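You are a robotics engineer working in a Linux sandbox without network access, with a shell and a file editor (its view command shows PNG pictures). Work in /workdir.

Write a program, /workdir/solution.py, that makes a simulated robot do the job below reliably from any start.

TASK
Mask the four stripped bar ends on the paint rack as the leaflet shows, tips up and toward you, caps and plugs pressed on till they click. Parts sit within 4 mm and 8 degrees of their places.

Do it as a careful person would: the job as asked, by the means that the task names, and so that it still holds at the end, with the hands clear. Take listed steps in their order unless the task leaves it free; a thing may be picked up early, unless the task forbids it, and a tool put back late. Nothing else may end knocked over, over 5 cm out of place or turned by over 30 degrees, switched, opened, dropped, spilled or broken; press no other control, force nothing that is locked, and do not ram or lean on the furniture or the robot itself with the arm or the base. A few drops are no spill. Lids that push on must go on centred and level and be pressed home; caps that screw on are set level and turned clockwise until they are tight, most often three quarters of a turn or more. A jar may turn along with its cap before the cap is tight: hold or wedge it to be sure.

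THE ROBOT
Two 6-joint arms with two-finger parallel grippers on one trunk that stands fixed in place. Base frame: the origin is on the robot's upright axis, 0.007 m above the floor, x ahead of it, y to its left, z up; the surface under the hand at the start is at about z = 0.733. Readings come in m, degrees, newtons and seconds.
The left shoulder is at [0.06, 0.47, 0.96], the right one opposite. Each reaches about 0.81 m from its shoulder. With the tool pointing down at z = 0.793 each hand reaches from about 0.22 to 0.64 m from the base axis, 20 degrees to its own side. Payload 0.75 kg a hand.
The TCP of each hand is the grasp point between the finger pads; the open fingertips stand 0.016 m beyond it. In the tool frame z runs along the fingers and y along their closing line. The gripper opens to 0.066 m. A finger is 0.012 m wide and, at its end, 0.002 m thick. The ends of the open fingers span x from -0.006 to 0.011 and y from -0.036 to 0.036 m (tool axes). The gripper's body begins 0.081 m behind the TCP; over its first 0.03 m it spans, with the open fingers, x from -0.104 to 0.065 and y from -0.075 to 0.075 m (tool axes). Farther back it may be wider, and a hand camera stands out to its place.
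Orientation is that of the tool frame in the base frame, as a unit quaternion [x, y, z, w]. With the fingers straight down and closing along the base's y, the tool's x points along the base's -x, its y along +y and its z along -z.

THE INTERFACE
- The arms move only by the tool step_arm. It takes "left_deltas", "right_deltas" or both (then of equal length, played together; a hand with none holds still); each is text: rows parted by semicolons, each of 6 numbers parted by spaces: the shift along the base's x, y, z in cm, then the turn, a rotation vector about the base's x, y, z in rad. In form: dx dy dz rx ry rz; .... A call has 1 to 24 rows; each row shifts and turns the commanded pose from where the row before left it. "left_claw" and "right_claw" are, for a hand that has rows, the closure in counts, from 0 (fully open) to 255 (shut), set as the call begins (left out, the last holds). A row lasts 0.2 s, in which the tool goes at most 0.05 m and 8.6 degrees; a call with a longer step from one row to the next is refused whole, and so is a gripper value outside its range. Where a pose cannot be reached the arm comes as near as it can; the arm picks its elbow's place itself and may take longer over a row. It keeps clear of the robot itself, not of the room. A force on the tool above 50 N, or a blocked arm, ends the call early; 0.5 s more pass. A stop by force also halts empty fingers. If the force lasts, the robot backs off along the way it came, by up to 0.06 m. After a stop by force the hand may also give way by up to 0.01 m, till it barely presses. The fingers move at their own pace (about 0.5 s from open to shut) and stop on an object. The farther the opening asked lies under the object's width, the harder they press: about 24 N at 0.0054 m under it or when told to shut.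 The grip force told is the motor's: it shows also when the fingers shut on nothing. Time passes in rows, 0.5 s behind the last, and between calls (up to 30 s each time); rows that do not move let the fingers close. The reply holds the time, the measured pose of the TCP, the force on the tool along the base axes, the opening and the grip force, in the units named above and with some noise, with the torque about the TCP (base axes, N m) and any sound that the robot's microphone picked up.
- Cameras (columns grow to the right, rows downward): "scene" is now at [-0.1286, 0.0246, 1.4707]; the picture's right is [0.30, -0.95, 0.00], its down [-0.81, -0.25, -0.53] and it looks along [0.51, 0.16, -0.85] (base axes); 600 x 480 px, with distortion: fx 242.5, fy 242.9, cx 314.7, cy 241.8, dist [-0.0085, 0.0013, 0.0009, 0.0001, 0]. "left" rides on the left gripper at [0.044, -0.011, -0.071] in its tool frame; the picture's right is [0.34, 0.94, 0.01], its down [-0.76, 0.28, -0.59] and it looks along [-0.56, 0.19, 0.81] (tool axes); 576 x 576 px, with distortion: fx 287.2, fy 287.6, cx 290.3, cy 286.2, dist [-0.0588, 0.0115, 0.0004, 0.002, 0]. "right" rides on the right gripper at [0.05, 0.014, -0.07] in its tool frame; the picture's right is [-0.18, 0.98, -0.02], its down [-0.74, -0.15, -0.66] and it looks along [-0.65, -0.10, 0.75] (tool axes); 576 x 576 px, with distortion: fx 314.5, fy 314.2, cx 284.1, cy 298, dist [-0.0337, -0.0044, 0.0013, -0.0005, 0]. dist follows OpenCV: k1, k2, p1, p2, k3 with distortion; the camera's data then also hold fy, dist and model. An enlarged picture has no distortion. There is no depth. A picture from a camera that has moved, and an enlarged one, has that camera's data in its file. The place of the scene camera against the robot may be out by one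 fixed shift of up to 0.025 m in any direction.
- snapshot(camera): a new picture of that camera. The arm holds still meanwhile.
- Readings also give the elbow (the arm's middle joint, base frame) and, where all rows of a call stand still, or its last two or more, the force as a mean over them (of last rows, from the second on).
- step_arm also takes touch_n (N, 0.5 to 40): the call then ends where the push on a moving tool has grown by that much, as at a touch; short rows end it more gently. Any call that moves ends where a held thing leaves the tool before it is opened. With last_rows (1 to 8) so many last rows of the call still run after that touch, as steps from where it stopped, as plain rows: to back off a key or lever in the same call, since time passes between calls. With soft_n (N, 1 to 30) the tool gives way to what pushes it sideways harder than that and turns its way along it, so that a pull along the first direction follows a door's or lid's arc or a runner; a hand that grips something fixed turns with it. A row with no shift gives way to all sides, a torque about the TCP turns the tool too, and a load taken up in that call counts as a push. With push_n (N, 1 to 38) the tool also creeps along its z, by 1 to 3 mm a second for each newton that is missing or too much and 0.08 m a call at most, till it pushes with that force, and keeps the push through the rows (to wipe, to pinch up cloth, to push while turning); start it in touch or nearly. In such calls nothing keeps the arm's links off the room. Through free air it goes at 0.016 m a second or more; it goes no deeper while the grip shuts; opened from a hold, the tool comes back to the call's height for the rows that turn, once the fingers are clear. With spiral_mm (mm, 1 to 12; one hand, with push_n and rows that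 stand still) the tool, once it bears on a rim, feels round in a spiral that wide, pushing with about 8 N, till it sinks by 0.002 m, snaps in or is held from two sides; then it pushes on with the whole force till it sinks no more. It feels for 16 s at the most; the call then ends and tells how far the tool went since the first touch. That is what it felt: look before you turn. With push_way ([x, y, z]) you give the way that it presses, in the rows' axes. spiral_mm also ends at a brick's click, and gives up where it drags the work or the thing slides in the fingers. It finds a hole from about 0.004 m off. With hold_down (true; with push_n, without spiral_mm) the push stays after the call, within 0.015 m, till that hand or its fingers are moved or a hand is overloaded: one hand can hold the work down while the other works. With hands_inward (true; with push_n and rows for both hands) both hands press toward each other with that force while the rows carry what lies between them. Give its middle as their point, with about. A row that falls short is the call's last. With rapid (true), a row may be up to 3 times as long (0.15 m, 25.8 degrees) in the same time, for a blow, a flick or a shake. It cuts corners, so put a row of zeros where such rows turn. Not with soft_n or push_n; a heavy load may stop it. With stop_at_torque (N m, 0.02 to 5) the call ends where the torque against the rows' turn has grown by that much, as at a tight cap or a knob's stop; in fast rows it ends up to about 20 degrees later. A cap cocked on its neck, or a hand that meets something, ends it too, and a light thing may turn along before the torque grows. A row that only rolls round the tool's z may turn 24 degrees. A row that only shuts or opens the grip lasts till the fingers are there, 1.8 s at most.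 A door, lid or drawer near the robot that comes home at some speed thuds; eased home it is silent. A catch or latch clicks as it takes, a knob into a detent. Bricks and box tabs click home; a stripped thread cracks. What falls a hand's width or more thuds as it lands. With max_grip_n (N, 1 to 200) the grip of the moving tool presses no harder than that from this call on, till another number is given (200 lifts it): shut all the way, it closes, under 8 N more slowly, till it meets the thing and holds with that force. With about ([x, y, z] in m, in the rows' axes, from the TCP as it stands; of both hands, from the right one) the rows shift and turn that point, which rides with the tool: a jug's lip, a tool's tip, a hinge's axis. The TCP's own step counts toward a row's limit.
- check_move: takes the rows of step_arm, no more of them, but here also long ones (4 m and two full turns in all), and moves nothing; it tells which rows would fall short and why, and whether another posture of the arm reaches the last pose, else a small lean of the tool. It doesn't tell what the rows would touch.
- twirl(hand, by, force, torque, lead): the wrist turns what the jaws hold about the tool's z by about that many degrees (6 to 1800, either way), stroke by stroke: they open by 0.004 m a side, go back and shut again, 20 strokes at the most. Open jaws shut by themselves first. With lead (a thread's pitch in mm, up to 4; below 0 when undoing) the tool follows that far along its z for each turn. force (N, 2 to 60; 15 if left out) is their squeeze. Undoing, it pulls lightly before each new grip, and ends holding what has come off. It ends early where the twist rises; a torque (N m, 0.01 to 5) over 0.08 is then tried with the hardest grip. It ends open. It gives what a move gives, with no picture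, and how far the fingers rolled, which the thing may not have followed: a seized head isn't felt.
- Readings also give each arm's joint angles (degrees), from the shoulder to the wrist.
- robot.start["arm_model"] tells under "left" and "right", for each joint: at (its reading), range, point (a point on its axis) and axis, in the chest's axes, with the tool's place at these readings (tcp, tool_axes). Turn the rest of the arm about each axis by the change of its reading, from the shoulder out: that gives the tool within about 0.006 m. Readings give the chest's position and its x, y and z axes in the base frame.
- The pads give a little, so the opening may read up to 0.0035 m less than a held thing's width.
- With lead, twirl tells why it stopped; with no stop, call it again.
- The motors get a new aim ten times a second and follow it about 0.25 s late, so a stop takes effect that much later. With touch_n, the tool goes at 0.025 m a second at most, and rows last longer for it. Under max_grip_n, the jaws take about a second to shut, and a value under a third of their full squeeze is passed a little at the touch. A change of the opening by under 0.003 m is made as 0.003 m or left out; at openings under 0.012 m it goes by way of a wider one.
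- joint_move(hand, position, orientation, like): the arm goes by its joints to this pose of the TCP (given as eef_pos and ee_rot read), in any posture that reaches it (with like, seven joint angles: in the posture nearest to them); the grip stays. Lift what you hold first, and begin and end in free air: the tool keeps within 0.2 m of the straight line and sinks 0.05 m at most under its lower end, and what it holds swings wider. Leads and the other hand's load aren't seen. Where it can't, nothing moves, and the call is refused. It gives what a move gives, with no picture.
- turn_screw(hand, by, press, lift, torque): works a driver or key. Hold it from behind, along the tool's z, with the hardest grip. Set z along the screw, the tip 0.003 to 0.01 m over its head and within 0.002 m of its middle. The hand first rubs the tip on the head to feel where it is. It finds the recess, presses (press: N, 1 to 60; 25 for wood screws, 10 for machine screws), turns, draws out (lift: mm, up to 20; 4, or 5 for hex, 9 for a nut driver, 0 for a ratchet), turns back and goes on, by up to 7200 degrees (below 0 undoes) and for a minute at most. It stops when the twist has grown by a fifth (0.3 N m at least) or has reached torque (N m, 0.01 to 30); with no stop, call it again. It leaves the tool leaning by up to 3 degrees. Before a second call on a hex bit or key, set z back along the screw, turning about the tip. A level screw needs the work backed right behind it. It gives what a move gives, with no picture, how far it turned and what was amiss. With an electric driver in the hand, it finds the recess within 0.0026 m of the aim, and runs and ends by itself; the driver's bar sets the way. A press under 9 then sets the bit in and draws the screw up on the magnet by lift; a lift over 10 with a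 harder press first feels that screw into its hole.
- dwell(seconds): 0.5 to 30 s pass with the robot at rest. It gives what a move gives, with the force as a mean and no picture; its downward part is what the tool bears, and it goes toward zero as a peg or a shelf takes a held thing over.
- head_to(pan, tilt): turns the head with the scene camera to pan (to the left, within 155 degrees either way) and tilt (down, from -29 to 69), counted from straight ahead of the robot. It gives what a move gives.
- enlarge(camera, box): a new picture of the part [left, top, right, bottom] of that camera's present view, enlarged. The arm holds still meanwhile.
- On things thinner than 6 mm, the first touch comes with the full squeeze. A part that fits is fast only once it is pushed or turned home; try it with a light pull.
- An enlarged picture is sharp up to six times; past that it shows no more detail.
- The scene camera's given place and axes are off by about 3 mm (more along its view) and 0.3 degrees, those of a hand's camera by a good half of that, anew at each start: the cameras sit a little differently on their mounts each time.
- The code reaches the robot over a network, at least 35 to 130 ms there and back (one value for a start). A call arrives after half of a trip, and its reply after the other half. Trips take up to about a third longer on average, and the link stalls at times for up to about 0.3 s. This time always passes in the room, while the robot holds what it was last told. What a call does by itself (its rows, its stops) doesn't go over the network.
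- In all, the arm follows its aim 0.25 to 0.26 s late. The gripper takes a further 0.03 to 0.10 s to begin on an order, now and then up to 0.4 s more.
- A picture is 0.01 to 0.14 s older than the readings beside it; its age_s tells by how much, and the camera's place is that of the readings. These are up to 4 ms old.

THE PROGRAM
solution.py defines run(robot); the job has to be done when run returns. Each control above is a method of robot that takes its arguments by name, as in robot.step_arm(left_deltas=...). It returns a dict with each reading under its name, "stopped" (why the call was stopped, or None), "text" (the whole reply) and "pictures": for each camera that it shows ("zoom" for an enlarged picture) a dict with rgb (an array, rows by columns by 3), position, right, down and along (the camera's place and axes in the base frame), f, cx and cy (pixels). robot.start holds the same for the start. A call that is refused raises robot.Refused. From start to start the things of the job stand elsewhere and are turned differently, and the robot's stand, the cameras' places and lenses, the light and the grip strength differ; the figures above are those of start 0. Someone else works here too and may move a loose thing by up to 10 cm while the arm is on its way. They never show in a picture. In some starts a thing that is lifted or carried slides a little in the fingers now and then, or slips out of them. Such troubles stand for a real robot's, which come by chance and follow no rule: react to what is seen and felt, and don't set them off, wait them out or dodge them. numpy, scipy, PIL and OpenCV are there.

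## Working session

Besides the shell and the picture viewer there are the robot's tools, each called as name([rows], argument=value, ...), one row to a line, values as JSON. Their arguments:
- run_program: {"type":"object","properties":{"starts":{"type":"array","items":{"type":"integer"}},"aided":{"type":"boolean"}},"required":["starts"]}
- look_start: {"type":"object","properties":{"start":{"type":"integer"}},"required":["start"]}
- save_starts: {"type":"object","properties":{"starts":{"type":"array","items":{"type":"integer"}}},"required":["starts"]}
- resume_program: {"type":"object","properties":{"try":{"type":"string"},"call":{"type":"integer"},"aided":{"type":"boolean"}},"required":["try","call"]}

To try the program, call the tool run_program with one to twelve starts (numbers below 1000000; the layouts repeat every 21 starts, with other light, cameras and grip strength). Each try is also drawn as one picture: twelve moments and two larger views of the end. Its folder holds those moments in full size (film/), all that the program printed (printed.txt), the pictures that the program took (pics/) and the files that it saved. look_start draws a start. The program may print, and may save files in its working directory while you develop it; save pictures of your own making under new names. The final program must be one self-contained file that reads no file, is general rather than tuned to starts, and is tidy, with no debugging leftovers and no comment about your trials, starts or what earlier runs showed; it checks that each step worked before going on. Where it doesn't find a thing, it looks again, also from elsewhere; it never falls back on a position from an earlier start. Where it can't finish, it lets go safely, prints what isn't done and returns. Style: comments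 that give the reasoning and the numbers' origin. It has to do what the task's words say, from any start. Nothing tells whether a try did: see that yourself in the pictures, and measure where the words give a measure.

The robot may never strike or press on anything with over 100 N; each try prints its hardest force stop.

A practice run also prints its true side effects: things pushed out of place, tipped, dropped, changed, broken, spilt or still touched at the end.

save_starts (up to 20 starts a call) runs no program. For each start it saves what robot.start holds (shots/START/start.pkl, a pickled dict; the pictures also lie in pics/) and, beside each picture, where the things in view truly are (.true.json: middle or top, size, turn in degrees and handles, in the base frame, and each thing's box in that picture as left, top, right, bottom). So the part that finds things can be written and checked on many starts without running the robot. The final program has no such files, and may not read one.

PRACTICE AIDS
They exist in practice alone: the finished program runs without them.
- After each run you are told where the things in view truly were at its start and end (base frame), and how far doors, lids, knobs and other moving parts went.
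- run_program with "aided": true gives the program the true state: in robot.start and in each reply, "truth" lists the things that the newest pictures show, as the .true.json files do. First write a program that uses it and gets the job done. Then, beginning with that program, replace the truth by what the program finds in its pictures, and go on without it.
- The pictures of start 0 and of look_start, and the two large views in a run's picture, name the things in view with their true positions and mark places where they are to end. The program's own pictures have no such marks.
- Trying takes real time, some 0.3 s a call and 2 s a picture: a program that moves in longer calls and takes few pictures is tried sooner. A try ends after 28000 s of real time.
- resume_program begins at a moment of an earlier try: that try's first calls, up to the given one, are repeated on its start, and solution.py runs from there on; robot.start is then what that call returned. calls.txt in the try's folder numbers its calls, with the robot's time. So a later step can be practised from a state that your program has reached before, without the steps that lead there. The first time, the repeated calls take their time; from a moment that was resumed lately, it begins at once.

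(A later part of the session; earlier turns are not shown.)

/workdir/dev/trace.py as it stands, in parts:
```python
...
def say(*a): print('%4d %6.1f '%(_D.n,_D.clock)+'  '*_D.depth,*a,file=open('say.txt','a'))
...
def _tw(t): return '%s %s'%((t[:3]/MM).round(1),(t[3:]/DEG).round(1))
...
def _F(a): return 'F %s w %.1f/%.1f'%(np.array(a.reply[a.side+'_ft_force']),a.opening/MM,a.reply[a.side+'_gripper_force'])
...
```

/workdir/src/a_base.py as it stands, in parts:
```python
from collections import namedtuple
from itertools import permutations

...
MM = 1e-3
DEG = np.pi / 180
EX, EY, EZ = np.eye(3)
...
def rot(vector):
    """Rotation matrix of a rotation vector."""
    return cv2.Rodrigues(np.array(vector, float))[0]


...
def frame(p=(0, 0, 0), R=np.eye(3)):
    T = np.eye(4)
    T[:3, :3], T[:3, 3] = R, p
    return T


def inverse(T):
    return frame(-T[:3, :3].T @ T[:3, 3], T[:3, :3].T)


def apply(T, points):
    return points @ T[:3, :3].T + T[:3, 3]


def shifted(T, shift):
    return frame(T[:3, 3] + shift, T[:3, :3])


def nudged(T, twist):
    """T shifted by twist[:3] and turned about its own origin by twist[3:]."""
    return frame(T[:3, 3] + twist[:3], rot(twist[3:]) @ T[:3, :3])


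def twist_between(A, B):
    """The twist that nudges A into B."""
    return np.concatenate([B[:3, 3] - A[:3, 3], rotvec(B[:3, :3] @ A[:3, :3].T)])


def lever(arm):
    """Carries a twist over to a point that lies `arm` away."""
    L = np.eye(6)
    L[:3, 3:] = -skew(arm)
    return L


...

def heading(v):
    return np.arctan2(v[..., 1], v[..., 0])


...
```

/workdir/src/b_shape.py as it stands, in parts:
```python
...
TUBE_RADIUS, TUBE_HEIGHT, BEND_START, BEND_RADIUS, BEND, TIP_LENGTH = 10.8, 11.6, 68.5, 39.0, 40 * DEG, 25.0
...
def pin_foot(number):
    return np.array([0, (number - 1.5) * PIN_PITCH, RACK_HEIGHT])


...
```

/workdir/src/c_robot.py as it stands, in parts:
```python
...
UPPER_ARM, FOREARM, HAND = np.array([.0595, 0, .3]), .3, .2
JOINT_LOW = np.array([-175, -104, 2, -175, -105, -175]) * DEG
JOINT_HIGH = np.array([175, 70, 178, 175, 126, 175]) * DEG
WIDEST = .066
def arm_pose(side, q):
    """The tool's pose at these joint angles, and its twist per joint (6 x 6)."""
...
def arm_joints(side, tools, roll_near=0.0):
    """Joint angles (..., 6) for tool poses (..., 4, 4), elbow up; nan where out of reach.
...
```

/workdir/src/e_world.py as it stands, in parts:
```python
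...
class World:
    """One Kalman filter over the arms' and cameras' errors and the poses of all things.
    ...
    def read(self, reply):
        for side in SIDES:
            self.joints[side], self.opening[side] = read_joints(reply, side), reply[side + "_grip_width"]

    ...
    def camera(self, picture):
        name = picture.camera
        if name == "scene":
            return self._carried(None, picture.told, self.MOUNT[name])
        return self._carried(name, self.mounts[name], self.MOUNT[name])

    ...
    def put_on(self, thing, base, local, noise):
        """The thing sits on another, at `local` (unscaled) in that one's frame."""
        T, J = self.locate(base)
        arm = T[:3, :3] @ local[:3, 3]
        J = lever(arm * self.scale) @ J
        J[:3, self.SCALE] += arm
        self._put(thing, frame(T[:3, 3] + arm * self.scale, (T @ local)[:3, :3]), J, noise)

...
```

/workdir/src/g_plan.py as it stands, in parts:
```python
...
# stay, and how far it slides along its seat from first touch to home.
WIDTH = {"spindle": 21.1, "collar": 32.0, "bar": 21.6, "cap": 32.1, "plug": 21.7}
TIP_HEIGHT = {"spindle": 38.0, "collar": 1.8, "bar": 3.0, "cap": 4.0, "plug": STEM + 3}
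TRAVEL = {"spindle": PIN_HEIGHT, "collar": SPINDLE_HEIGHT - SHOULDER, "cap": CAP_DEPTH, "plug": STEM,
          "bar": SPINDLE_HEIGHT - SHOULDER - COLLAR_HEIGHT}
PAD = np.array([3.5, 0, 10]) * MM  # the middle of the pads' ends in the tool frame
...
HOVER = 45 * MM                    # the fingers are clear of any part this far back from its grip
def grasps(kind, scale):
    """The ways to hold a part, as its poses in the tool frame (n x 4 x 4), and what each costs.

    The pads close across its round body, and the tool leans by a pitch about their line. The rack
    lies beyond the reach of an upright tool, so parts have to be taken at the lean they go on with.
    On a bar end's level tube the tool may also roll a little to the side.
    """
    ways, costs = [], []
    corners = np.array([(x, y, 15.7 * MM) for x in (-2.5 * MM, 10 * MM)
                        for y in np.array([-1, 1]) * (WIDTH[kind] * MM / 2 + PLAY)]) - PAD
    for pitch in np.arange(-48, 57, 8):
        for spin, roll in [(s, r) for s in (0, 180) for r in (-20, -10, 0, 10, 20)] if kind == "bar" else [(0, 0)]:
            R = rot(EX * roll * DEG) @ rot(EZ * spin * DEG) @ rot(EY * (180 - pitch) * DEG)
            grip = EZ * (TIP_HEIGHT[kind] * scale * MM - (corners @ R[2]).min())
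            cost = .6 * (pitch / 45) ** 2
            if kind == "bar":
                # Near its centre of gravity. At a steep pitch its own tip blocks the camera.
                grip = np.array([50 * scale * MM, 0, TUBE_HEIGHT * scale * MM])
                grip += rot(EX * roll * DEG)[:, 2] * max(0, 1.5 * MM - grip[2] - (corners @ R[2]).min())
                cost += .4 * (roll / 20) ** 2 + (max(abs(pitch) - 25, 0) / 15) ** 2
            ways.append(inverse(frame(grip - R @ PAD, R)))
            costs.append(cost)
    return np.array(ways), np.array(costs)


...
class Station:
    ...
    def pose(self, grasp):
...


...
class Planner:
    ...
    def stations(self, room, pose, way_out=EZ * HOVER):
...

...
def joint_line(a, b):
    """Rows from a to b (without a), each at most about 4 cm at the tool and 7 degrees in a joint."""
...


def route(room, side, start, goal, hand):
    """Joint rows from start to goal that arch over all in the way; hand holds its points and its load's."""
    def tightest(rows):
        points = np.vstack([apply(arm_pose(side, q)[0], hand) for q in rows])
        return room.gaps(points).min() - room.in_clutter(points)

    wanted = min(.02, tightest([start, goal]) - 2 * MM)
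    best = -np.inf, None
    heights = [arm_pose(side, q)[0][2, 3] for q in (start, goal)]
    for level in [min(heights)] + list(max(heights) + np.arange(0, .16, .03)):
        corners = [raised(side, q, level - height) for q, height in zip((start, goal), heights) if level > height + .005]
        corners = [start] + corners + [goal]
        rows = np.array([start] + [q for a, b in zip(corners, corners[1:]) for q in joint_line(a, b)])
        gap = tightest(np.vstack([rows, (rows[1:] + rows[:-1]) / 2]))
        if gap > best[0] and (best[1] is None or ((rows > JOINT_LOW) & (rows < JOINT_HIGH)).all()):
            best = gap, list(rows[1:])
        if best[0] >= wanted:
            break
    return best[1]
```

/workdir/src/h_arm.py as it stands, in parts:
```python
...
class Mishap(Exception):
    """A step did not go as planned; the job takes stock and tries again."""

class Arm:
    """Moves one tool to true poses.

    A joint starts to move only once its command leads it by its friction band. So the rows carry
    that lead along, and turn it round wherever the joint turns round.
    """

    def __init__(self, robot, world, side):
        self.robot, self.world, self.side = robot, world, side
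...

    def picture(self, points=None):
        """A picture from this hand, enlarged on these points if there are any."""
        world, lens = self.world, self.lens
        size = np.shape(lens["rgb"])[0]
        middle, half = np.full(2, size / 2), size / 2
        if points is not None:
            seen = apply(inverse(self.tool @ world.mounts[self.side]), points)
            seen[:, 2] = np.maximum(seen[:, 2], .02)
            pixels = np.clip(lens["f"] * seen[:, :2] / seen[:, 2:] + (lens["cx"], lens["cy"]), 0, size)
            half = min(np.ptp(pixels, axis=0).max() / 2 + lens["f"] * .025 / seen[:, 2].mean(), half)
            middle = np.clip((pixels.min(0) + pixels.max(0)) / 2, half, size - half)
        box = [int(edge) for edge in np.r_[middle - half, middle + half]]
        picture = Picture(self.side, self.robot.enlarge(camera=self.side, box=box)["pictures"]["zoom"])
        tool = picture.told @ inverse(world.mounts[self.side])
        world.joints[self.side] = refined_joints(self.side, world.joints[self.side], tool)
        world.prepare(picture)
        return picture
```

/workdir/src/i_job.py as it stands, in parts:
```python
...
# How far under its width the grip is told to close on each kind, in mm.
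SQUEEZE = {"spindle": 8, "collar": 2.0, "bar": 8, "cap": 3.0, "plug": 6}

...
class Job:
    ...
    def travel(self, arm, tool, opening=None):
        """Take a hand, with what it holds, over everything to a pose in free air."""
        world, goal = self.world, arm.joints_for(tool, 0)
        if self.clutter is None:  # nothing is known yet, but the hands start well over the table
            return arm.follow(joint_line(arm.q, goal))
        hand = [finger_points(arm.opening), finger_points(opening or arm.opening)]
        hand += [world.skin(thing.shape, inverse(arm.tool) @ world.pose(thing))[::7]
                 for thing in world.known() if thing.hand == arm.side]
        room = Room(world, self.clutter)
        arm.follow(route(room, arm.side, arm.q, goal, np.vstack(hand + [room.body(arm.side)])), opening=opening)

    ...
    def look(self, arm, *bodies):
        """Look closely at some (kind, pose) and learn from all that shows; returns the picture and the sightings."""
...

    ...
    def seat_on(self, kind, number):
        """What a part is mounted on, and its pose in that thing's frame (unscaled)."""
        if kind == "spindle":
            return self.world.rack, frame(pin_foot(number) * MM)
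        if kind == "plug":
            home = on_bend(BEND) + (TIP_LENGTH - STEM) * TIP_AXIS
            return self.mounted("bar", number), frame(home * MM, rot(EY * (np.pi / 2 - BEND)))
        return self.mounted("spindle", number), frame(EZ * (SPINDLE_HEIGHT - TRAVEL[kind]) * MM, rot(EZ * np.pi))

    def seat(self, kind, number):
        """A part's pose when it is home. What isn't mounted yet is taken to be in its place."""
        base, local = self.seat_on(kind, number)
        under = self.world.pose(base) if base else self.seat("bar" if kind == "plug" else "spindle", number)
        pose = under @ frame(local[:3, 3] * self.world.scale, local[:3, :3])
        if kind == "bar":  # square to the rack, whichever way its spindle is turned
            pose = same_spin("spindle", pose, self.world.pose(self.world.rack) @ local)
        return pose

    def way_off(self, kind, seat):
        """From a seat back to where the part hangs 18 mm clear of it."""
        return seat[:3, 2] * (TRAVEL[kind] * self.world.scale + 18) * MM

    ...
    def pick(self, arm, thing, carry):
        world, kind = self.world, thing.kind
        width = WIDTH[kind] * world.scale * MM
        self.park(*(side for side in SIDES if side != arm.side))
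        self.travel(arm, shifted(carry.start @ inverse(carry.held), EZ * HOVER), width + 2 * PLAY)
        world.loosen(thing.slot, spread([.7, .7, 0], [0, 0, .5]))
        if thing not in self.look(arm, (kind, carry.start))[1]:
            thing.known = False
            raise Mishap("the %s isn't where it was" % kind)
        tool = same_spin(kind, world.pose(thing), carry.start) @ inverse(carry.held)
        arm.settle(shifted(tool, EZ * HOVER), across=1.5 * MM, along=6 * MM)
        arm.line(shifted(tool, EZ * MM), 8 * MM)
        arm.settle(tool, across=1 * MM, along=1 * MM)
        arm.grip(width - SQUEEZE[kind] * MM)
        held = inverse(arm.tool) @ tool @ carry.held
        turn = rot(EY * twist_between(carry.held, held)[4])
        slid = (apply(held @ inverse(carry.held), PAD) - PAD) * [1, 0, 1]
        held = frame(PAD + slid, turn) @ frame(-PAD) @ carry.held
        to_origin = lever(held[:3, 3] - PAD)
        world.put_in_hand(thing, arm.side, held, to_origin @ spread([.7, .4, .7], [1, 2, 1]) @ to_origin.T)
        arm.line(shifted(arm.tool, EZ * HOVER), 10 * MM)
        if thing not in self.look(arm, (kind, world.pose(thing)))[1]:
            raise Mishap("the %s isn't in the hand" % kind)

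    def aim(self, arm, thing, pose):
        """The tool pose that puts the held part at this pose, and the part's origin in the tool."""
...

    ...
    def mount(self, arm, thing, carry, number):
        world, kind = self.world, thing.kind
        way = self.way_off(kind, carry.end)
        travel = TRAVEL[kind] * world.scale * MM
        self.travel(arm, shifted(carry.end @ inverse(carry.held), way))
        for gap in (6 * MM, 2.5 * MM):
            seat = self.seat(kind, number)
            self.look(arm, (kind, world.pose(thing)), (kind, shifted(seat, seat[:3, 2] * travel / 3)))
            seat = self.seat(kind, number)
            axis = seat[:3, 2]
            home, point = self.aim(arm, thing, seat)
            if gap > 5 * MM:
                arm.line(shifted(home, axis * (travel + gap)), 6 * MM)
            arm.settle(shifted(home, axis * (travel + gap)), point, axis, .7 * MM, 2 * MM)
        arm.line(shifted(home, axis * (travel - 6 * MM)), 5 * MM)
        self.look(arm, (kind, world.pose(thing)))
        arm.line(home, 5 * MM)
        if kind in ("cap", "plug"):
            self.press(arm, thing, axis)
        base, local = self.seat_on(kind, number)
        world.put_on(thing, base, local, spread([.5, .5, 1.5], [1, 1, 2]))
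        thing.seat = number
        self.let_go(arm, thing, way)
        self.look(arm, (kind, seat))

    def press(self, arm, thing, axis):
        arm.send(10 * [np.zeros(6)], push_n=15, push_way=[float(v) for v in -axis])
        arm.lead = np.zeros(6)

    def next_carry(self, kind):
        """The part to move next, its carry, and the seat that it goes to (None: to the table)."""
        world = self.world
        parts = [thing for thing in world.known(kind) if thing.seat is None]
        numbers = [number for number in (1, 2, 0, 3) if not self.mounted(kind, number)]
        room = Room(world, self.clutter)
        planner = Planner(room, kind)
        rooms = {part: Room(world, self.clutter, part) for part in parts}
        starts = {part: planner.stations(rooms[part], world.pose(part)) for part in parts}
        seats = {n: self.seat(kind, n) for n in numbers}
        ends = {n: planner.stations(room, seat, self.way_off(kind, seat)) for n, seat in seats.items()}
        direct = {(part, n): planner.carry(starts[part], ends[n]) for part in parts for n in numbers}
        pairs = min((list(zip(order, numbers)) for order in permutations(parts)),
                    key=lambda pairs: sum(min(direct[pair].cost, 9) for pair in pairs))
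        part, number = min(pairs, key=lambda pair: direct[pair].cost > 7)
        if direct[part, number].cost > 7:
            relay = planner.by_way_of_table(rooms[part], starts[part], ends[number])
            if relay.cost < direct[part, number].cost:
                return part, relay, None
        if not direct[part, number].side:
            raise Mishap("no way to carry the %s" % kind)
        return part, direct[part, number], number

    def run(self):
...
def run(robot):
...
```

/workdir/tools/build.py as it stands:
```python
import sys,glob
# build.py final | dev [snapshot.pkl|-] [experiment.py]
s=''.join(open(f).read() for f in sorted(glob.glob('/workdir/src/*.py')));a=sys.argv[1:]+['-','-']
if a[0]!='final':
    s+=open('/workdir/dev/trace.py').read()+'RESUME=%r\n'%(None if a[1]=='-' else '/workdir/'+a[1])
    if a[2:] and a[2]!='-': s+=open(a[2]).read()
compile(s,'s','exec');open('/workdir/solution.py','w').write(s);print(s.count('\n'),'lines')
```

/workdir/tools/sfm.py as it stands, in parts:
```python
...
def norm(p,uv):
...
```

```bash
cd /workdir
python - <<'E'
import re
p='/workdir/src/h_arm.py';s=open(p).read()
a=s.index('class Arm:');b=s.index('    def picture(self')
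new='''def friction(q):
    """How far each joint's command has to lead it to move it, and how far gravity takes it along.

    Measured by reversing the joints; both grow with the lever of the weight that a joint bears.
    """
    forearm = .7 * FOREARM * np.sin(q[1] + q[2])
    whole = forearm + UPPER_ARM[0] * np.cos(q[1]) + UPPER_ARM[2] * np.sin(q[1])
    return (np.array([.12, .5 + 1.65 * whole, .33 + .5 * forearm, .06, .16, .02]) * DEG,
            np.array([0, 3 * whole, 2.7 * forearm, 0, 0, 0]) * DEG)


STIFFNESS = np.array([43, 265, 227, 78, 37, 10.4])      # N m a radian, from how the joints give under load
SCATTER = np.array([.06, .12, .16, .05, .1, .05]) * DEG  # of where a joint that was moved comes to rest
STILL = np.zeros(6)


class Arm:
    """Moves one tool to true poses.

    A joint starts to move only once its command leads it by its friction band. So the rows carry
    that lead along, and turn it round wherever the joint turns round. The joints are also springs
    of very different stiffness: to push straight, each is wound up by its own share of the force.
    """

    def __init__(self, robot, world, side):
        self.robot, self.world, self.side = robot, world, side
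        self.lens = robot.start["pictures"][side]
        self.lead = np.zeros(6)    # command less joint angle, without gravity's share
        self.strain = np.zeros(6)  # the part of the lead that is meant to push
        self.reply = robot.start
        self.heard = ""

    @property
    def q(self):
        return self.world.joints[self.side] + self.world.x[World.OFFSETS[self.side]]

    @property
    def tool(self):
        return self.world.tool(self.side)[0]

    @property
    def opening(self):
        return self.world.opening[self.side]

    def joints_for(self, tool, roll_near):
        q = arm_joints(self.side, nudged(tool, -self.world.x[World.WOBBLE[self.side]]), roll_near)
        if not ((q > JOINT_LOW) & (q < JOINT_HIGH)).all():
            raise Mishap("a pose is out of the %s arm's reach" % self.side)
        return q

    def send(self, rows, opening=None):
        """Play rows of twists (m, rad)."""
        options = {}
        if opening is not None:
            options[self.side + "_claw"] = int(np.clip(round(255 * (1 - opening / WIDEST)), 0, 255))
        for first in range(0, len(rows), 24):
            options[self.side + "_deltas"] = ";".join(
                "%.2f %.2f %.2f %.3f %.3f %.3f" % (*row[:3] * 100, *row[3:]) for row in rows[first:first + 24])
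            self.reply = self.robot.step_arm(**options)
            self.world.read(self.reply)
            self.heard += self.reply["text"]
            if self.reply["stopped"]:  # the robot has set the command to where the arm is
                self.lead, self.strain = friction(self.q)[1], np.zeros(6)
                raise Mishap("the %s arm was %s" % (self.side, self.reply["stopped"]))

    def rows(self, commands):
        """Rows that take the command from the first of these true joint angles through the others."""
        offsets = self.world.x[World.OFFSETS[self.side]]
        at, rows = arm_pose(self.side, commands[0] - offsets)[0], []
        for q in commands[1:]:
            goal = arm_pose(self.side, q - offsets)[0]
            whole = twist_between(at, goal)
            for left in range(int(max(np.linalg.norm(whole[:3]) / .049, np.linalg.norm(whole[3:]) / .147)), -1, -1):
                row = twist_between(at, goal) / (left + 1)
                rows.append(np.r_[row[:3].round(4), row[3:].round(3)])  # as the robot rounds them
                at = nudged(at, rows[-1])
        return rows

    def follow(self, path, opening=None, strain=None):
        """Go through a list of true joint angles; in touch with something if a strain is given."""
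        start = q = self.q
        band, sag = friction(q)
        # A joint that is to stay is eased off its band's edge, or the command's jitter would move it.
        idle = np.maximum(band - 2.5 * SCATTER, 0)
        lead, way = np.clip(self.lead - self.strain, -idle, idle), np.zeros(6)
        commands, strains = [q + self.lead - sag], np.linspace(self.strain, STILL if strain is None else strain, len(path) + 1)
        for goal, self.strain in zip(path, strains[1:]):
            way = np.where(abs(goal - q) > .02 * DEG, np.sign(goal - q), way)
            if len(commands) == 1:
                commands.append(q + np.where(way, way * band, lead) + strains[0] - sag)
            q, (band, sag) = goal, friction(goal)
            commands.append(q + np.where(way, way * band, lead) + self.strain - sag)
        self.send(self.rows(commands) + [STILL], opening)
        self.lead = commands[-1] + sag - self.q
        if strain is None:  # in free air a joint that has moved shows where its band ends
            gone = abs(self.q - start)
            trust = np.clip(gone / DEG, .4, 1) * (gone > SCATTER / 2) * abs(way)
            self.lead = np.clip(self.lead + trust * (way * band - self.lead), -band, band)

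    def line(self, goal, step=10 * MM, **options):
        start, path = self.tool, [self.q]
        whole = twist_between(start, goal)
        n = int(max(np.linalg.norm(whole[:3]) / step, np.linalg.norm(whole[3:]) / .1)) + 1
        for i in range(n):
            path.append(self.joints_for(nudged(start, whole * (i + 1) / n), path[-1][3]))
        self.follow(eased(path)[1:], **options)

    def correction(self, goal, point, axis, across, along):
        """How far the tool's `point` is from where goal puts it, in units of the given distances
        (and of 0.7 degrees), and the joint angles that set it right.

        Each of the big joints scatters by a mm at the tool, so it is moved only where that pays.
        """
        weight = np.eye(6) / (.7 * DEG)
        weight[:3, :3] = (np.eye(3) - np.outer(axis, axis)) / across + np.outer(axis, axis) / along
        weight = weight @ lever(goal[:3, :3] @ point)
        error, A = weight @ twist_between(self.tool, goal), weight @ arm_pose(self.side, self.q)[1]
        choices = []
        for big in product((0, 1), repeat=3):
            used = A * np.r_[big, 1, 1, 1]
            change = np.linalg.solve(used.T @ used + np.eye(6) / (8 * DEG) ** 2, used.T @ error)
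            choices.append((np.sum((error - A @ change) ** 2) + np.sum((used * SCATTER) ** 2) / 2, tuple(change)))
        return max(np.linalg.norm(error[:3]), np.linalg.norm(error[3:]) / 1.5), self.q + min(choices)[1]

    def settle(self, goal, point=PAD, axis=EZ, across=.7 * MM, along=1.2 * MM, tries=8):
        """Edge the tool on until its `point` is within these distances of where goal puts it."""
        for left in range(tries, -1, -1):
            error, q = self.correction(goal, point, axis, across, along)
            if error < 1 + .08 * (tries - left) or not left:
                return error
            self.follow([q])

    def pushing(self, force, point):
        """The strain with which the tool pushes by this force at its `point`."""
        tool, per_joint = arm_pose(self.side, self.q)
        return force @ (lever(tool[:3, :3] @ point) @ per_joint)[:3] / STIFFNESS

    def relax(self):
        """Stop pushing, so that the hand won't jump when it lets go."""
        self.follow([self.q], strain=STILL)

    def grip(self, opening):
        self.send(2 * [STILL], opening)

'''
s=s[:a]+new+s[b:];open(p,'w').write(s)
p='/workdir/src/a_base.py';s=open(p).read()
s=s.replace('import permutations','import permutations, product').replace('''def heading(v):''','''def eased(path):
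    """The path with its last step slowed down, so that nothing swings past its end."""
    return list(path[:-1]) + [path[-2] + (path[-1] - path[-2]) * part for part in (.6, .9, 1)]


def heading(v):''');open(p,'w').write(s)
p='/workdir/src/g_plan.py';s=open(p).read()
s=s.replace('"collar": 32.0,','"collar": 6.0,').replace('"collar": 1.8,','"collar": 3.3,')
old=s[s.index("    for pitch in np.arange(-48, 57, 8):"):s.index("            ways.append(inverse(frame(grip")]
new='''    variants = {"bar": product((0, 180), (-20, -10, 0, 10, 20), [0]), "collar": [(0, 0, -13), (0, 0, 13)]}
    for spin, roll, aside in variants.get(kind, [(0, 0, 0)]):
        for pitch in np.arange(-48, 57, 8):
            R = rot(EX * roll * DEG) @ rot(EZ * spin * DEG) @ rot(EY * (180 - pitch) * DEG)
            grip = EZ * (TIP_HEIGHT[kind] * scale * MM - (corners @ R[2]).min()) + EY * aside * scale * MM
            cost = .6 * (pitch / 45) ** 2
            if kind == "collar":  # only the lower corner of a leaning fingertip reaches its wall
                grip[0] -= (R @ [6 * MM * np.clip(pitch / 45, -1, 1), 0, 5.7 * MM])[0]
            if kind == "bar":
                # Near its centre of gravity. At a steep pitch its own tip blocks the camera.
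                grip = np.array([50 * scale * MM, 0, TUBE_HEIGHT * scale * MM])
                grip += rot(EX * roll * DEG)[:, 2] * max(0, 1.5 * MM - grip[2] - (corners @ R[2]).min())
                cost += .4 * (roll / 20) ** 2 + (max(abs(pitch) - 25, 0) / 15) ** 2
'''
s=s.replace(old,new).replace("best = gap, list(rows[1:])","best = gap, eased(rows)[1:]");open(p,'w').write(s)
p='/workdir/src/i_job.py';s=open(p).read()
s=s.replace('"collar": 2.0,','"collar": 6,').replace("return arm.follow(joint_line(arm.q, goal))","return arm.follow(eased([arm.q] + joint_line(arm.q, goal))[1:])")
s=s.replace('''        arm.settle(shifted(tool, EZ * HOVER), across=1.5 * MM, along=6 * MM)
        arm.line(shifted(tool, EZ * MM), 8 * MM)
''','''        arm.line(shifted(tool, EZ * (HOVER - 10 * MM)))
        arm.settle(shifted(tool, EZ * (HOVER - 10 * MM)), across=2 * MM, along=6 * MM)
        arm.line(shifted(tool, EZ * MM), 8 * MM)
''')
old=s[s.index("        for gap in (6 * MM, 2.5 * MM):"):s.index("        base, local = self.seat_on(kind, number)\n        world.put_on(")]
new='''        for gap in (8 * MM, 2 * MM):
            seat = self.seat(kind, number)
            self.look(arm, (kind, world.pose(thing)), (kind, shifted(seat, seat[:3, 2] * travel / 3)))
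            seat = self.seat(kind, number)
            axis = seat[:3, 2]
            home, point = self.aim(arm, thing, seat)
            if gap > 5 * MM:
                arm.line(shifted(home, axis * (travel + gap)), 6 * MM)
            arm.settle(shifted(home, axis * (travel + gap)), point, axis, (.7 if gap < 5 * MM else 1.5) * MM, 2 * MM)
        self.slide(arm, thing, home, point, axis, travel)
'''
s=s.replace(old,new)
old=s[s.index("    def press(self"):s.index("    def next_carry(")]
new='''    def slide(self, arm, thing, home, point, axis, travel):
        def left():
            return (apply(arm.tool, point) - apply(home, point)) @ axis
        end = travel - 3.5 * MM if thing.kind == "collar" else 0
        force, stalls = 0, 0
        while left() > end + .7 * MM and force < (9 if thing.kind not in ("cap", "plug") else 30):
            before = left()
            entered = before < travel - 5 * MM
            step = min(before - end + .5 * MM, (5 if entered else 2.5) * MM)
            goal = shifted(home, axis * (before - step))
            q = arm.correction(goal, point, axis, (1.5 if entered else .6) * MM, 1 * MM)[1]
            arm.follow([q], strain=arm.pushing(-axis * force, point))
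            say('slide %.1f F=%d' % (left() / MM, force), _tw(lever(home[:3, :3] @ point) @ twist_between(shifted(home, axis * left()), arm.tool)), _F(arm), 'lead', ((arm.lead - arm.strain) / DEG).round(2))
            if before - left() < .3 * step:
                stalls += 1
                force += 3 * (stalls > 1)
        arm.relax()
        self.look(arm, (thing.kind, self.world.pose(thing)))

'''
s=s.replace(old,new);open(p,'w').write(s)
E
cat > tmp/x1.py <<'E'
def experiment(J):
    for a in J.arms.values(): a.strain=np.zeros(6)
    J.run()
E
python tools/build.py dev runs/010_start3/s0092.pkl tmp/x1.py
```

```text
1726 lines
```

resume_program(try="010_start3", call=92)

```text
start 3: the program ran to its end; ended at 231 s after 74 calls; force stops 0; side effects: the hand isn't clear of mk spindle; picture: runs/011_start3/film.png
truly, at the start (base frame, m): wooden spindle middle [0.352, 0.179, 0.784], turned -127.0 degrees; masking collar middle [0.418, -0.23, 0.754], turned 101.0 degrees; stripped bar end middle [0.593, 0.113, 0.769], turned 178.0 degrees; wooden spindle middle [0.496, -0.209, 0.784], turned 159.0 degrees; masking collar middle [0.495, -0.028, 0.754], turned -85.0 degrees; stripped bar end middle [0.584, 0.037, 0.769], turned 164.0 degrees; wooden spindle middle [0.449, -0.447, 0.784], turned 128.0 degrees; masking collar middle [0.361, -0.317, 0.754], turned -163.0 degrees; stripped bar end middle [0.508, -0.291, 0.769], turned -171.0 degrees; wooden spindle middle [0.405, -0.054, 0.784], turned 26.0 degrees; masking collar middle [0.393, 0.136, 0.754], turned 161.0 degrees; stripped bar end middle [0.491, -0.363, 0.769], turned 164.0 degrees; masking cap middle [0.418, 0.229, 0.757], turned 86.0 degrees; masking plug middle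 [0.345, -0.026, 0.767], turned -173.0 degrees; masking cap middle [0.524, 0.165, 0.757], turned 59.0 degrees; masking plug middle [0.339, -0.069, 0.767], turned 142.0 degrees
truly, at the end (base frame, m): wooden spindle middle [0.607, -0.034, 0.8], turned -162.0 degrees; masking collar middle [0.418, -0.23, 0.754], turned 101.0 degrees; stripped bar end middle [0.593, 0.113, 0.769], turned 178.0 degrees; wooden spindle middle [0.59, -0.149, 0.8], turned -174.0 degrees; masking collar middle [0.495, -0.028, 0.754], turned -85.0 degrees; stripped bar end middle [0.584, 0.037, 0.769], turned 164.0 degrees; wooden spindle middle [0.598, -0.091, 0.8], turned -51.0 degrees; masking collar middle [0.361, -0.317, 0.754], turned -163.0 degrees; stripped bar end middle [0.508, -0.291, 0.769], turned -171.0 degrees; wooden spindle middle [0.582, -0.206, 0.8], turned 18.0 degrees; masking collar middle [0.393, 0.136, 0.754], turned 161.0 degrees; stripped bar end middle [0.491, -0.363, 0.769], turned 164.0 degrees; masking cap middle [0.418, 0.229, 0.757], turned 86.0 degrees; masking plug middle [0.345, -0.026, 0.767], turned -173.0 degrees; masking cap middle [0.524, 0.165, 0.757], turned 59.0 degrees; masking plug middle [0.339, -0.069, 0.767], turned 142.0 degrees
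  File "solution.py", line 1712, in _next
    return _nc(J,*a,**k)
  File "solution.py", line 1667, in g
    try: r=f(self,*a,**k)
           ~^^^^^^^^^^^^^
  File "solution.py", line 1612, in next_carry
    raise Mishap("no way to carry the %s" % kind)
<run_path>.Mishap: no way to carry the collar
```

```bash
cd /workdir && cut -c1-190 runs/011_start3/say.txt | grep -v '^  File\|^    [a-z~]\|^   *~' | head -90
```

```text
  92    0.0  PLAN (spindle1,carry(right 1.1 pitch 16 from [ 0.407 -0.055  0.749] to [ 0.584 -0.207  0.765]),0) cpu 0.1
  92    0.0  pick right spindle1 carry(right 1.1 pitch 16 from [ 0.407 -0.055  0.749] to [ 0.584 -0.207  0.765])
  93  138.1    travel right [ 0.408 -0.054  0.849] [1.3 0.8 2.1] [-0.6 -0.   0. ] q [50. 35. 81. -0. 49.  0.] cpu 0.0
  94  138.1    see right plug3:96/1 collar1:78/1 spindle1:72/1  wob [-0.1  0.1 -0. ] [-0.  0.  0.]
  95  140.0    line [ 0.4076 -0.0541  0.8386] [-1.2 -0.7 -3.4] [-0.2  0.1  0. ] F [3.8 6.2 3.3] w 30.0/0.2
  95  140.0    settle 0 [-1.2 -0.7 -3.4] [-0.2  0.1  0. ] q [50. 35. 83. -0. 46.  0.]
  96  142.2    line [ 0.4076 -0.0541  0.8046] [0.  0.4 2.3] [ 0.1 -0.   0. ] F [2.5 5.1 5. ] w 30.0/0.2
 102  149.2    settle 6 [ 0.1 -1.   0.3] [-0.3  0.1 -0.3] q [50. 39. 84. -0. 42.  1.]
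 103  150.9    grip 12.2 F [4.7 6.2 0. ] w 19.2/21.2
 104  153.3    line [ 0.4075 -0.0548  0.8489] [1.5 0.4 1.1] [ 0.  -0.3 -0. ] F [-2.1 -3.6 -7.8] w 19.2/20.9
 105  153.3    see right bar0:64/1 collar1:86/1 plug3:81/0 spindle1:73/0 bar1:61/7  wob [-0.  -0.1 -0.1] [ 0.  0. -0.] | spindle1 moved [-0.3  0.2 -0.5] [-0.4 -0.3  0.1]
 105  153.3  mount right spindle1 carry(right 1.1 pitch 16 from [ 0.407 -0.055  0.749] to [ 0.584 -0.207  0.765]) 0
 106  156.7    travel right [ 0.585 -0.207  0.862] [ 0.6 -1.3 -1.2] [ 0.1  0.1 -0.4] q [ 25.  43.  64.   5.  58. -19.] cpu 0.0
 107  156.7    see right spindle2:83/2 rack2:87/1 spindle0:78/3 cap3:69/1 spindle1:72/0  wob [0.1 0.1 0. ] [-0.  0.  0.] | spindle1 moved [-0.   0.  -0.1] [-0.   0.1  0. ]
 108  158.7    line [ 0.584  -0.207   0.8522] [-0.3  0.4  0.2] [0.2 0.1 0.2] F [5.5 2.5 5.1] w 19.2/20.4
 108  158.7    settle 0 [-0.3  0.4  0.2] [0.2 0.1 0.2] q [ 25.  43.  64.   5.  57. -19.]
 109  158.7    see right spindle2:85/1 rack2:96/1 spindle1:70/0 cap3:68/0 spindle0:90/1  wob [0.2 0.2 0.2] [-0.  0.  0.] | spindle1 moved [ 0.   0.  -0.1] [-0.  0.  0.]
 114  164.7    settle 5 [ 0.2 -0.2 -0.7] [-0.1  0.2 -0. ] q [ 25.  44.  65.   5.  57. -19.]
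 115  165.9    slide 23.7 F=0 [ 0.1 -0.1 -0. ] [-0.2  0.3 -0. ] F [-5.8 -2.2  3.8] w 19.2/21.1 lead [-0.01  1.21  0.01  0.13 -0.18 -0.09]
 116  167.0    slide 23.6 F=0 [ 0.8  0.7 -0. ] [-0.1  0.1 -0.1] F [-15.3  -7.7   4. ] w 19.2/21.2 lead [-0.1   1.47  0.    0.25 -0.08 -0.26]
 117  168.2    slide 21.8 F=0 [ 0.1  0.2 -0. ] [-0.3  0.2 -0. ] F [-13.3  -7.    1.2] w 19.2/21.0 lead [-0.02  1.3   0.01 -0.04  0.16 -0.04]
 118  169.4    slide 19.8 F=0 [-0.6 -0.2 -0. ] [-0.4  0.4 -0. ] F [-7.9 -4.2  2.9] w 19.2/21.2 lead [-0.01  1.35 -0.05 -0.03 -0.31 -0.02]
 119  170.6    slide 14.8 F=0 [-0.9 -0.4  0. ] [-0.3  0.1 -0.1] F [9.8 5.7 3.1] w 19.2/21.2 lead [-0.23  0.96  0.44  0.38 -0.37 -0.33]
 120  171.7    slide 10.1 F=0 [-0.7 -0.3  0. ] [-0.4  0.2  0. ] F [-2.8 -0.8  4.5] w 19.2/21.1 lead [-0.24  1.27  0.09  0.4  -0.43 -0.27]
 121  172.9    slide 6.5 F=0 [-0.6 -0.3  0. ] [-0.3 -0.   0.1] F [4.6 2.6 5.4] w 19.2/21.0 lead [-0.23  0.8   1.05  0.43 -1.   -0.24]
 122  174.1    slide 1.8 F=0 [-0.8 -0.3  0. ] [-0.4  0.1  0.2] F [-9.7 -3.   3.9] w 19.2/21.6 lead [-0.23  1.3   0.02  0.37 -0.4  -0.09]
 123  175.3    slide 1.7 F=0 [-0.3 -0.   0. ] [-0.3 -0.   0.2] F [9.5 3.7 7.2] w 19.2/20.8 lead [-0.23  0.94  0.94  0.37 -0.91 -0.14]
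 124  176.4    slide 1.6 F=3 [ 0.1 -0.1 -0. ] [-0.2 -0.2  0.1] F [14.7  5.5 11.6] w 19.2/21.7 lead [ 0.01  0.99  0.78  0.15 -0.66  0.1 ]
 125  177.6    slide 1.7 F=6 [ 0.1 -0.2 -0. ] [-0.2 -0.3  0.1] F [19.   8.8 13.4] w 19.2/20.9 lead [ 0.    1.08  0.63  0.18 -0.52  0.08]
 127  179.0    see right spindle1:69/0 rack2:97/0  wob [0.2 0.2 0.1] [-0.  0.  0.] | spindle1 moved [-0.  0. -0.] [-0. -0.  0.]
 128  181.2    grip 30.2 F [-6.2 -3.7 -0.4] w 30.0/0.0
 129  183.5    line [ 0.584  -0.2074  0.8639] [-1.3 -0.4 -0.9] [-0.   0.3 -0. ] F [-2.7 -1.8 -7.8] w 30.0/0.1
 130  183.5    see right spindle2:80/0 rack2:97/0 spindle1:74/0  wob [0.3 0.4 0.1] [-0. -0.  0.] | spindle1 moved [-0.   0.   1.4] [ 0.1 -0.1 -0. ]
 130  183.5  PLAN (spindle3,carry(right 2.4 pitch 48 from [0.354 0.179 0.75 ] to [ 0.609 -0.034  0.765]),3) cpu 0.0
 130  183.5  pick right spindle3 carry(right 2.4 pitch 48 from [0.354 0.179 0.75 ] to [ 0.609 -0.034  0.765])
 131  187.9    travel right [0.35  0.175 0.849] [-0.8  0.3 -0.5] [-0.2  0.2 -0.4] q [ 70.  56.  53. -32.  29.  43.] cpu 0.0
 132  187.9    see right cap2:89/1 collar0:70/3 spindle3:74/1 cap0:73/1  wob [ 0.1  0.3 -0.5] [ 0. -0. -0.]
 133  189.6    line [0.3504 0.1745 0.839 ] [-0.4 -0.7 -1.6] [-0.1  0.1  0.2] F [-0.5  1.4  4.2] w 30.0/0.1
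 133  189.6    settle 0 [-0.4 -0.7 -1.6] [-0.1  0.1  0.2] q [ 70.  56.  54. -33.  27.  43.]
 134  192.0    line [0.3504 0.1745 0.805 ] [ 1.2 -0.3  0.7] [ 0.  -0.1 -0. ] F [ -7.4 -20.3   7.1] w 30.0/0.0
 137  195.5    settle 3 [0.3 0.3 1. ] [ 0.5 -0.1  0.2] q [ 70.  60.  54. -38.  24.  49.]
 138  197.2    grip 12.2 F [ -3.9 -11.4   3.2] w 19.0/21.6
 139  199.6    line [0.3508 0.1747 0.8498] [ 0.7  0.6 -2.1] [-0.1  0.1 -0.2] F [-1.3 -4.3 -8.2] w 19.0/20.7
 140  199.6    see right spindle3:73/0 cap2:91/1 collar0:67/2  wob [ 0.1  0.1 -0.6] [ 0. -0. -0.] | spindle3 moved [-0.6 -0.2 -0.1] [ 0.2 -0.7 -0.2]
 140  199.6  mount right spindle3 carry(right 2.4 pitch 48 from [0.354 0.179 0.75 ] to [ 0.609 -0.034  0.765]) 3
 141  203.2    travel right [ 0.604 -0.035  0.863] [-0.1 -0.8  4. ] [ 0.  -0.2  0.3] q [ 45.  55.  52. -41.  38.  58.] cpu 0.0
 142  203.2    see right spindle3:77/0 bar1:73/2 spindle0:75/2 rack2:82/1 bar0:68/5  wob [-0.   0.2  0.2] [-0.   0.1  0. ] | spindle3 moved [-0.1  0.   0. ] [-0.  -0.1  0. ]
 143  205.3    line [ 0.6046 -0.0354  0.8528] [-1.2  2.2  0.3] [ 0.2 -0.1  0.2] F [-17.2 -17.2   2.5] w 19.0/21.0
 144  206.4    settle 1 [-0.2 -0.2 -0.5] [-0.   0.  -0.1] q [ 45.  56.  51. -41.  38.  59.]
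 145  206.4    see right bar1:74/1 rack2:78/1 spindle0:76/2 spindle3:74/0  wob [-0.   0.2  0.1] [-0.   0.1  0. ] | spindle3 moved [ 0.  0. -0.] [-0. -0.  0.]
 151  213.7    settle 6 [0.4 0.4 0.9] [ 0.1 -0.2  0. ] q [ 45.  57.  51. -42.  37.  59.]
 152  214.9    slide 26.3 F=0 [ 0.4  0.9 -0. ] [ 0.2 -0.1  0.1] F [-7.3 -7.4  3.3] w 19.0/21.4 lead [-0.    1.31  0.04  0.11  0.37 -0.08]
 153  216.1    slide 25.6 F=0 [ 0.4  0.7 -0. ] [ 0.2 -0.1 -0. ] F [0.  0.6 3.6] w 19.0/21.5 lead [ 0.01  1.45 -0.01 -0.02  0.29 -0.11]
 154  217.3    slide 24.0 F=0 [ 0.   0.4 -0. ] [ 0.  -0.   0.1] F [-6.7 -7.2  4.3] w 19.0/21.4 lead [-0.01  1.38 -0.03 -0.1   0.23  0.07]
 155  218.4    slide 24.2 F=0 [ 0.4  0.6 -0. ] [-0.1 -0.2  0.3] F [-1.2 -1.1  5.6] w 19.0/21.3 lead [-0.01  1.52 -0.   -0.17 -0.12  0.5 ]
 156  219.6    slide 20.5 F=3 [-0.7 -0.4  0. ] [ 0.   0.  -0.2] F [6.7 6.8 4.8] w 18.8/21.9 lead [-0.05  1.36 -0.37  0.31  0.26 -0.62]
 157  220.8    slide 15.9 F=3 [-1.8 -0.5  0. ] [-0.2  0.2 -0.2] F [-2.9 -2.   5. ] w 18.8/20.9 lead [-0.06  1.22 -0.08 -0.4  -0.47  0.1 ]
 158  222.0    slide 8.3 F=3 [-1.8 -0.6  0. ] [-0.3  0.2 -0.1] F [-3.5 -2.5  5.7] w 18.8/20.7 lead [-0.26  1.12 -0.02 -0.03 -0.52 -0.01]
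 159  223.2    slide 1.6 F=3 [-1.4 -0.5  0. ] [-0.3  0.2 -0. ] F [-4.9 -4.2  7.3] w 18.8/21.3 lead [-0.22  1.19 -0.01 -0.11 -0.48  0.09]
 160  224.4    slide 1.3 F=3 [-0.5 -0.2  0. ] [-0.1 -0.3  0. ] F [5.1 7.1 7.8] w 18.8/21.6 lead [-0.28  1.02  0.68  0.2  -0.7  -0.01]
 161  225.5    slide 1.6 F=6 [-0.6 -0.   0. ] [-0.  -0.2  0.3] F [-3.8 -1.5  9.2] w 18.8/21.1 lead [-0.31  1.14 -0.16  0.99 -0.2  -0.64]
 163  226.7    see right bar1:72/2 spindle3:78/3 spindle0:76/4 rack2:73/4  wob [-0.   0.   0.1] [0.  0.1 0. ] | spindle3 moved [-0.1  0.   0. ] [-0.  -0.1  0. ]
 164  228.5    grip 30.2 F [ -9.2 -10.9   1.3] w 29.8/0.1
 165  230.8    line [ 0.6037 -0.036   0.8644] [1.3 0.1 0. ] [ 0.  -0.2 -0.2] F [-2.6 -3.4 -8. ] w 29.8/0.1
 166  230.8    see right spindle3:79/0 bar1:70/2 spindle0:80/0  wob [ 0.2 -0.2  0.1] [0. 0. 0.] | spindle3 moved [-0.2 -0.2  1.2] [ 0.2 -0.1  0. ]
 166  230.8  MISHAP no way to carry the collar
 166  230.8  Traceback (most recent call last):
    J.run()
<run_path>.Mishap: no way to carry the collar

 166  230.8  END cpu 14 real 91
```

```bash
cd /workdir && python - <<'E'
p='/workdir/src/i_job.py';s=open(p).read()
s=s.replace("return self.world.rack, frame(pin_foot(number) * MM)","return self.world.rack, frame((pin_foot(number) + 1.5 * EZ) * MM)")
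s=s.replace('''        ends = {n: planner.stations(room, seat, self.way_off(kind, seat)) for n, seat in seats.items()}''','''        if kind == "collar":
            seats = {n: shifted(seat, EZ * (TRAVEL[kind] * world.scale - 1) * MM) for n, seat in seats.items()}
        ends = {n: planner.stations(room, seat, self.way_off(kind, seat)) for n, seat in seats.items()}''')
s=s.replace("return seat[:3, 2] * (TRAVEL[kind] * self.world.scale + 18) * MM","return seat[:3, 2] * (TRAVEL[kind] * (kind != 'collar') * self.world.scale + 18) * MM")
open(p,'w').write(s)
E
cat > tools/log.sh <<'E'
#!/bin/bash
# log.sh run [from] [to] [width]
grep -v '^  File\|^    [a-zA-Z~^]\|^   *[~^]' /workdir/runs/$1/say.txt | awk -v a=${2:-0} -v b=${3:-99999} '($1+0>=a && $1+0<=b) || $1!~/^[0-9]/' | sed 's/  */ /g;s/\[ /[/g;s/ \]/]/g' | cut -c1-${4:-170}
E
chmod +x tools/log.sh; python tools/build.py dev runs/011_start3/s0166.pkl; head -3 runs/011_start3/calls.txt | cut -c1-150;  tail -2 runs/011_start3/calls.txt | cut -c1-150
```

```text
1725 lines
1 3.4 s step_arm
2 6.1 s step_arm
3 7.3 s head_to
165 230.8 s step_arm
166 230.9 s enlarge
```

resume_program(try="011_start3", call=166)

```text
start 3: the program ran to its end; ended at 533 s after 211 calls; force stops 0; side effects: none; picture: runs/012_start3/film.png
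truly, at the start (base frame, m): wooden spindle middle [0.352, 0.179, 0.784], turned -127.0 degrees; masking collar middle [0.418, -0.23, 0.754], turned 101.0 degrees; stripped bar end middle [0.593, 0.113, 0.769], turned 178.0 degrees; wooden spindle middle [0.496, -0.209, 0.784], turned 159.0 degrees; masking collar middle [0.495, -0.028, 0.754], turned -85.0 degrees; stripped bar end middle [0.584, 0.037, 0.769], turned 164.0 degrees; wooden spindle middle [0.449, -0.447, 0.784], turned 128.0 degrees; masking collar middle [0.361, -0.317, 0.754], turned -163.0 degrees; stripped bar end middle [0.508, -0.291, 0.769], turned -171.0 degrees; wooden spindle middle [0.405, -0.054, 0.784], turned 26.0 degrees; masking collar middle [0.393, 0.136, 0.754], turned 161.0 degrees; stripped bar end middle [0.491, -0.363, 0.769], turned 164.0 degrees; masking cap middle [0.418, 0.229, 0.757], turned 86.0 degrees; masking plug middle [0.345, -0.026, 0.767], turned -173.0 degrees; masking cap middle [0.524, 0.165, 0.757], turned 59.0 degrees; masking plug middle [0.339, -0.069, 0.767], turned 142.0 degrees
truly, at the end (base frame, m): wooden spindle middle [0.607, -0.034, 0.8], turned -162.0 degrees; masking collar middle [0.581, -0.206, 0.799], turned 145.0 degrees; stripped bar end middle [0.557, -0.084, 0.821], turned 170.0 degrees; wooden spindle middle [0.59, -0.149, 0.801], turned -174.0 degrees; masking collar middle [0.598, -0.091, 0.799], turned -117.0 degrees; stripped bar end middle [0.584, 0.037, 0.769], turned 164.0 degrees; wooden spindle middle [0.598, -0.091, 0.801], turned -53.0 degrees; masking collar middle [0.59, -0.148, 0.799], turned -104.0 degrees; stripped bar end middle [0.549, -0.142, 0.822], turned 171.0 degrees; wooden spindle middle [0.581, -0.206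, 0.801], turned 20.0 degrees; masking collar middle [0.607, -0.034, 0.799], turned 138.0 degrees; stripped bar end middle [0.54, -0.2, 0.822], turned 171.0 degrees; masking cap middle [0.418, 0.229, 0.757], turned 86.0 degrees; masking plug middle [0.345, -0.026, 0.767], turned -173.0 degrees; masking cap middle [0.524, 0.165, 0.757], turned 59.0 degrees; masking plug middle [0.339, -0.069, 0.767], turned 142.0 degrees
^^
  File "solution.py", line 1714, in _next
    return _nc(J,*a,**k)
  File "solution.py", line 1669, in g
    try: r=f(self,*a,**k)
           ~^^^^^^^^^^^^^
  File "solution.py", line 1614, in next_carry
    raise Mishap("no way to carry the %s" % kind)
<run_path>.Mishap: no way to carry the bar
```

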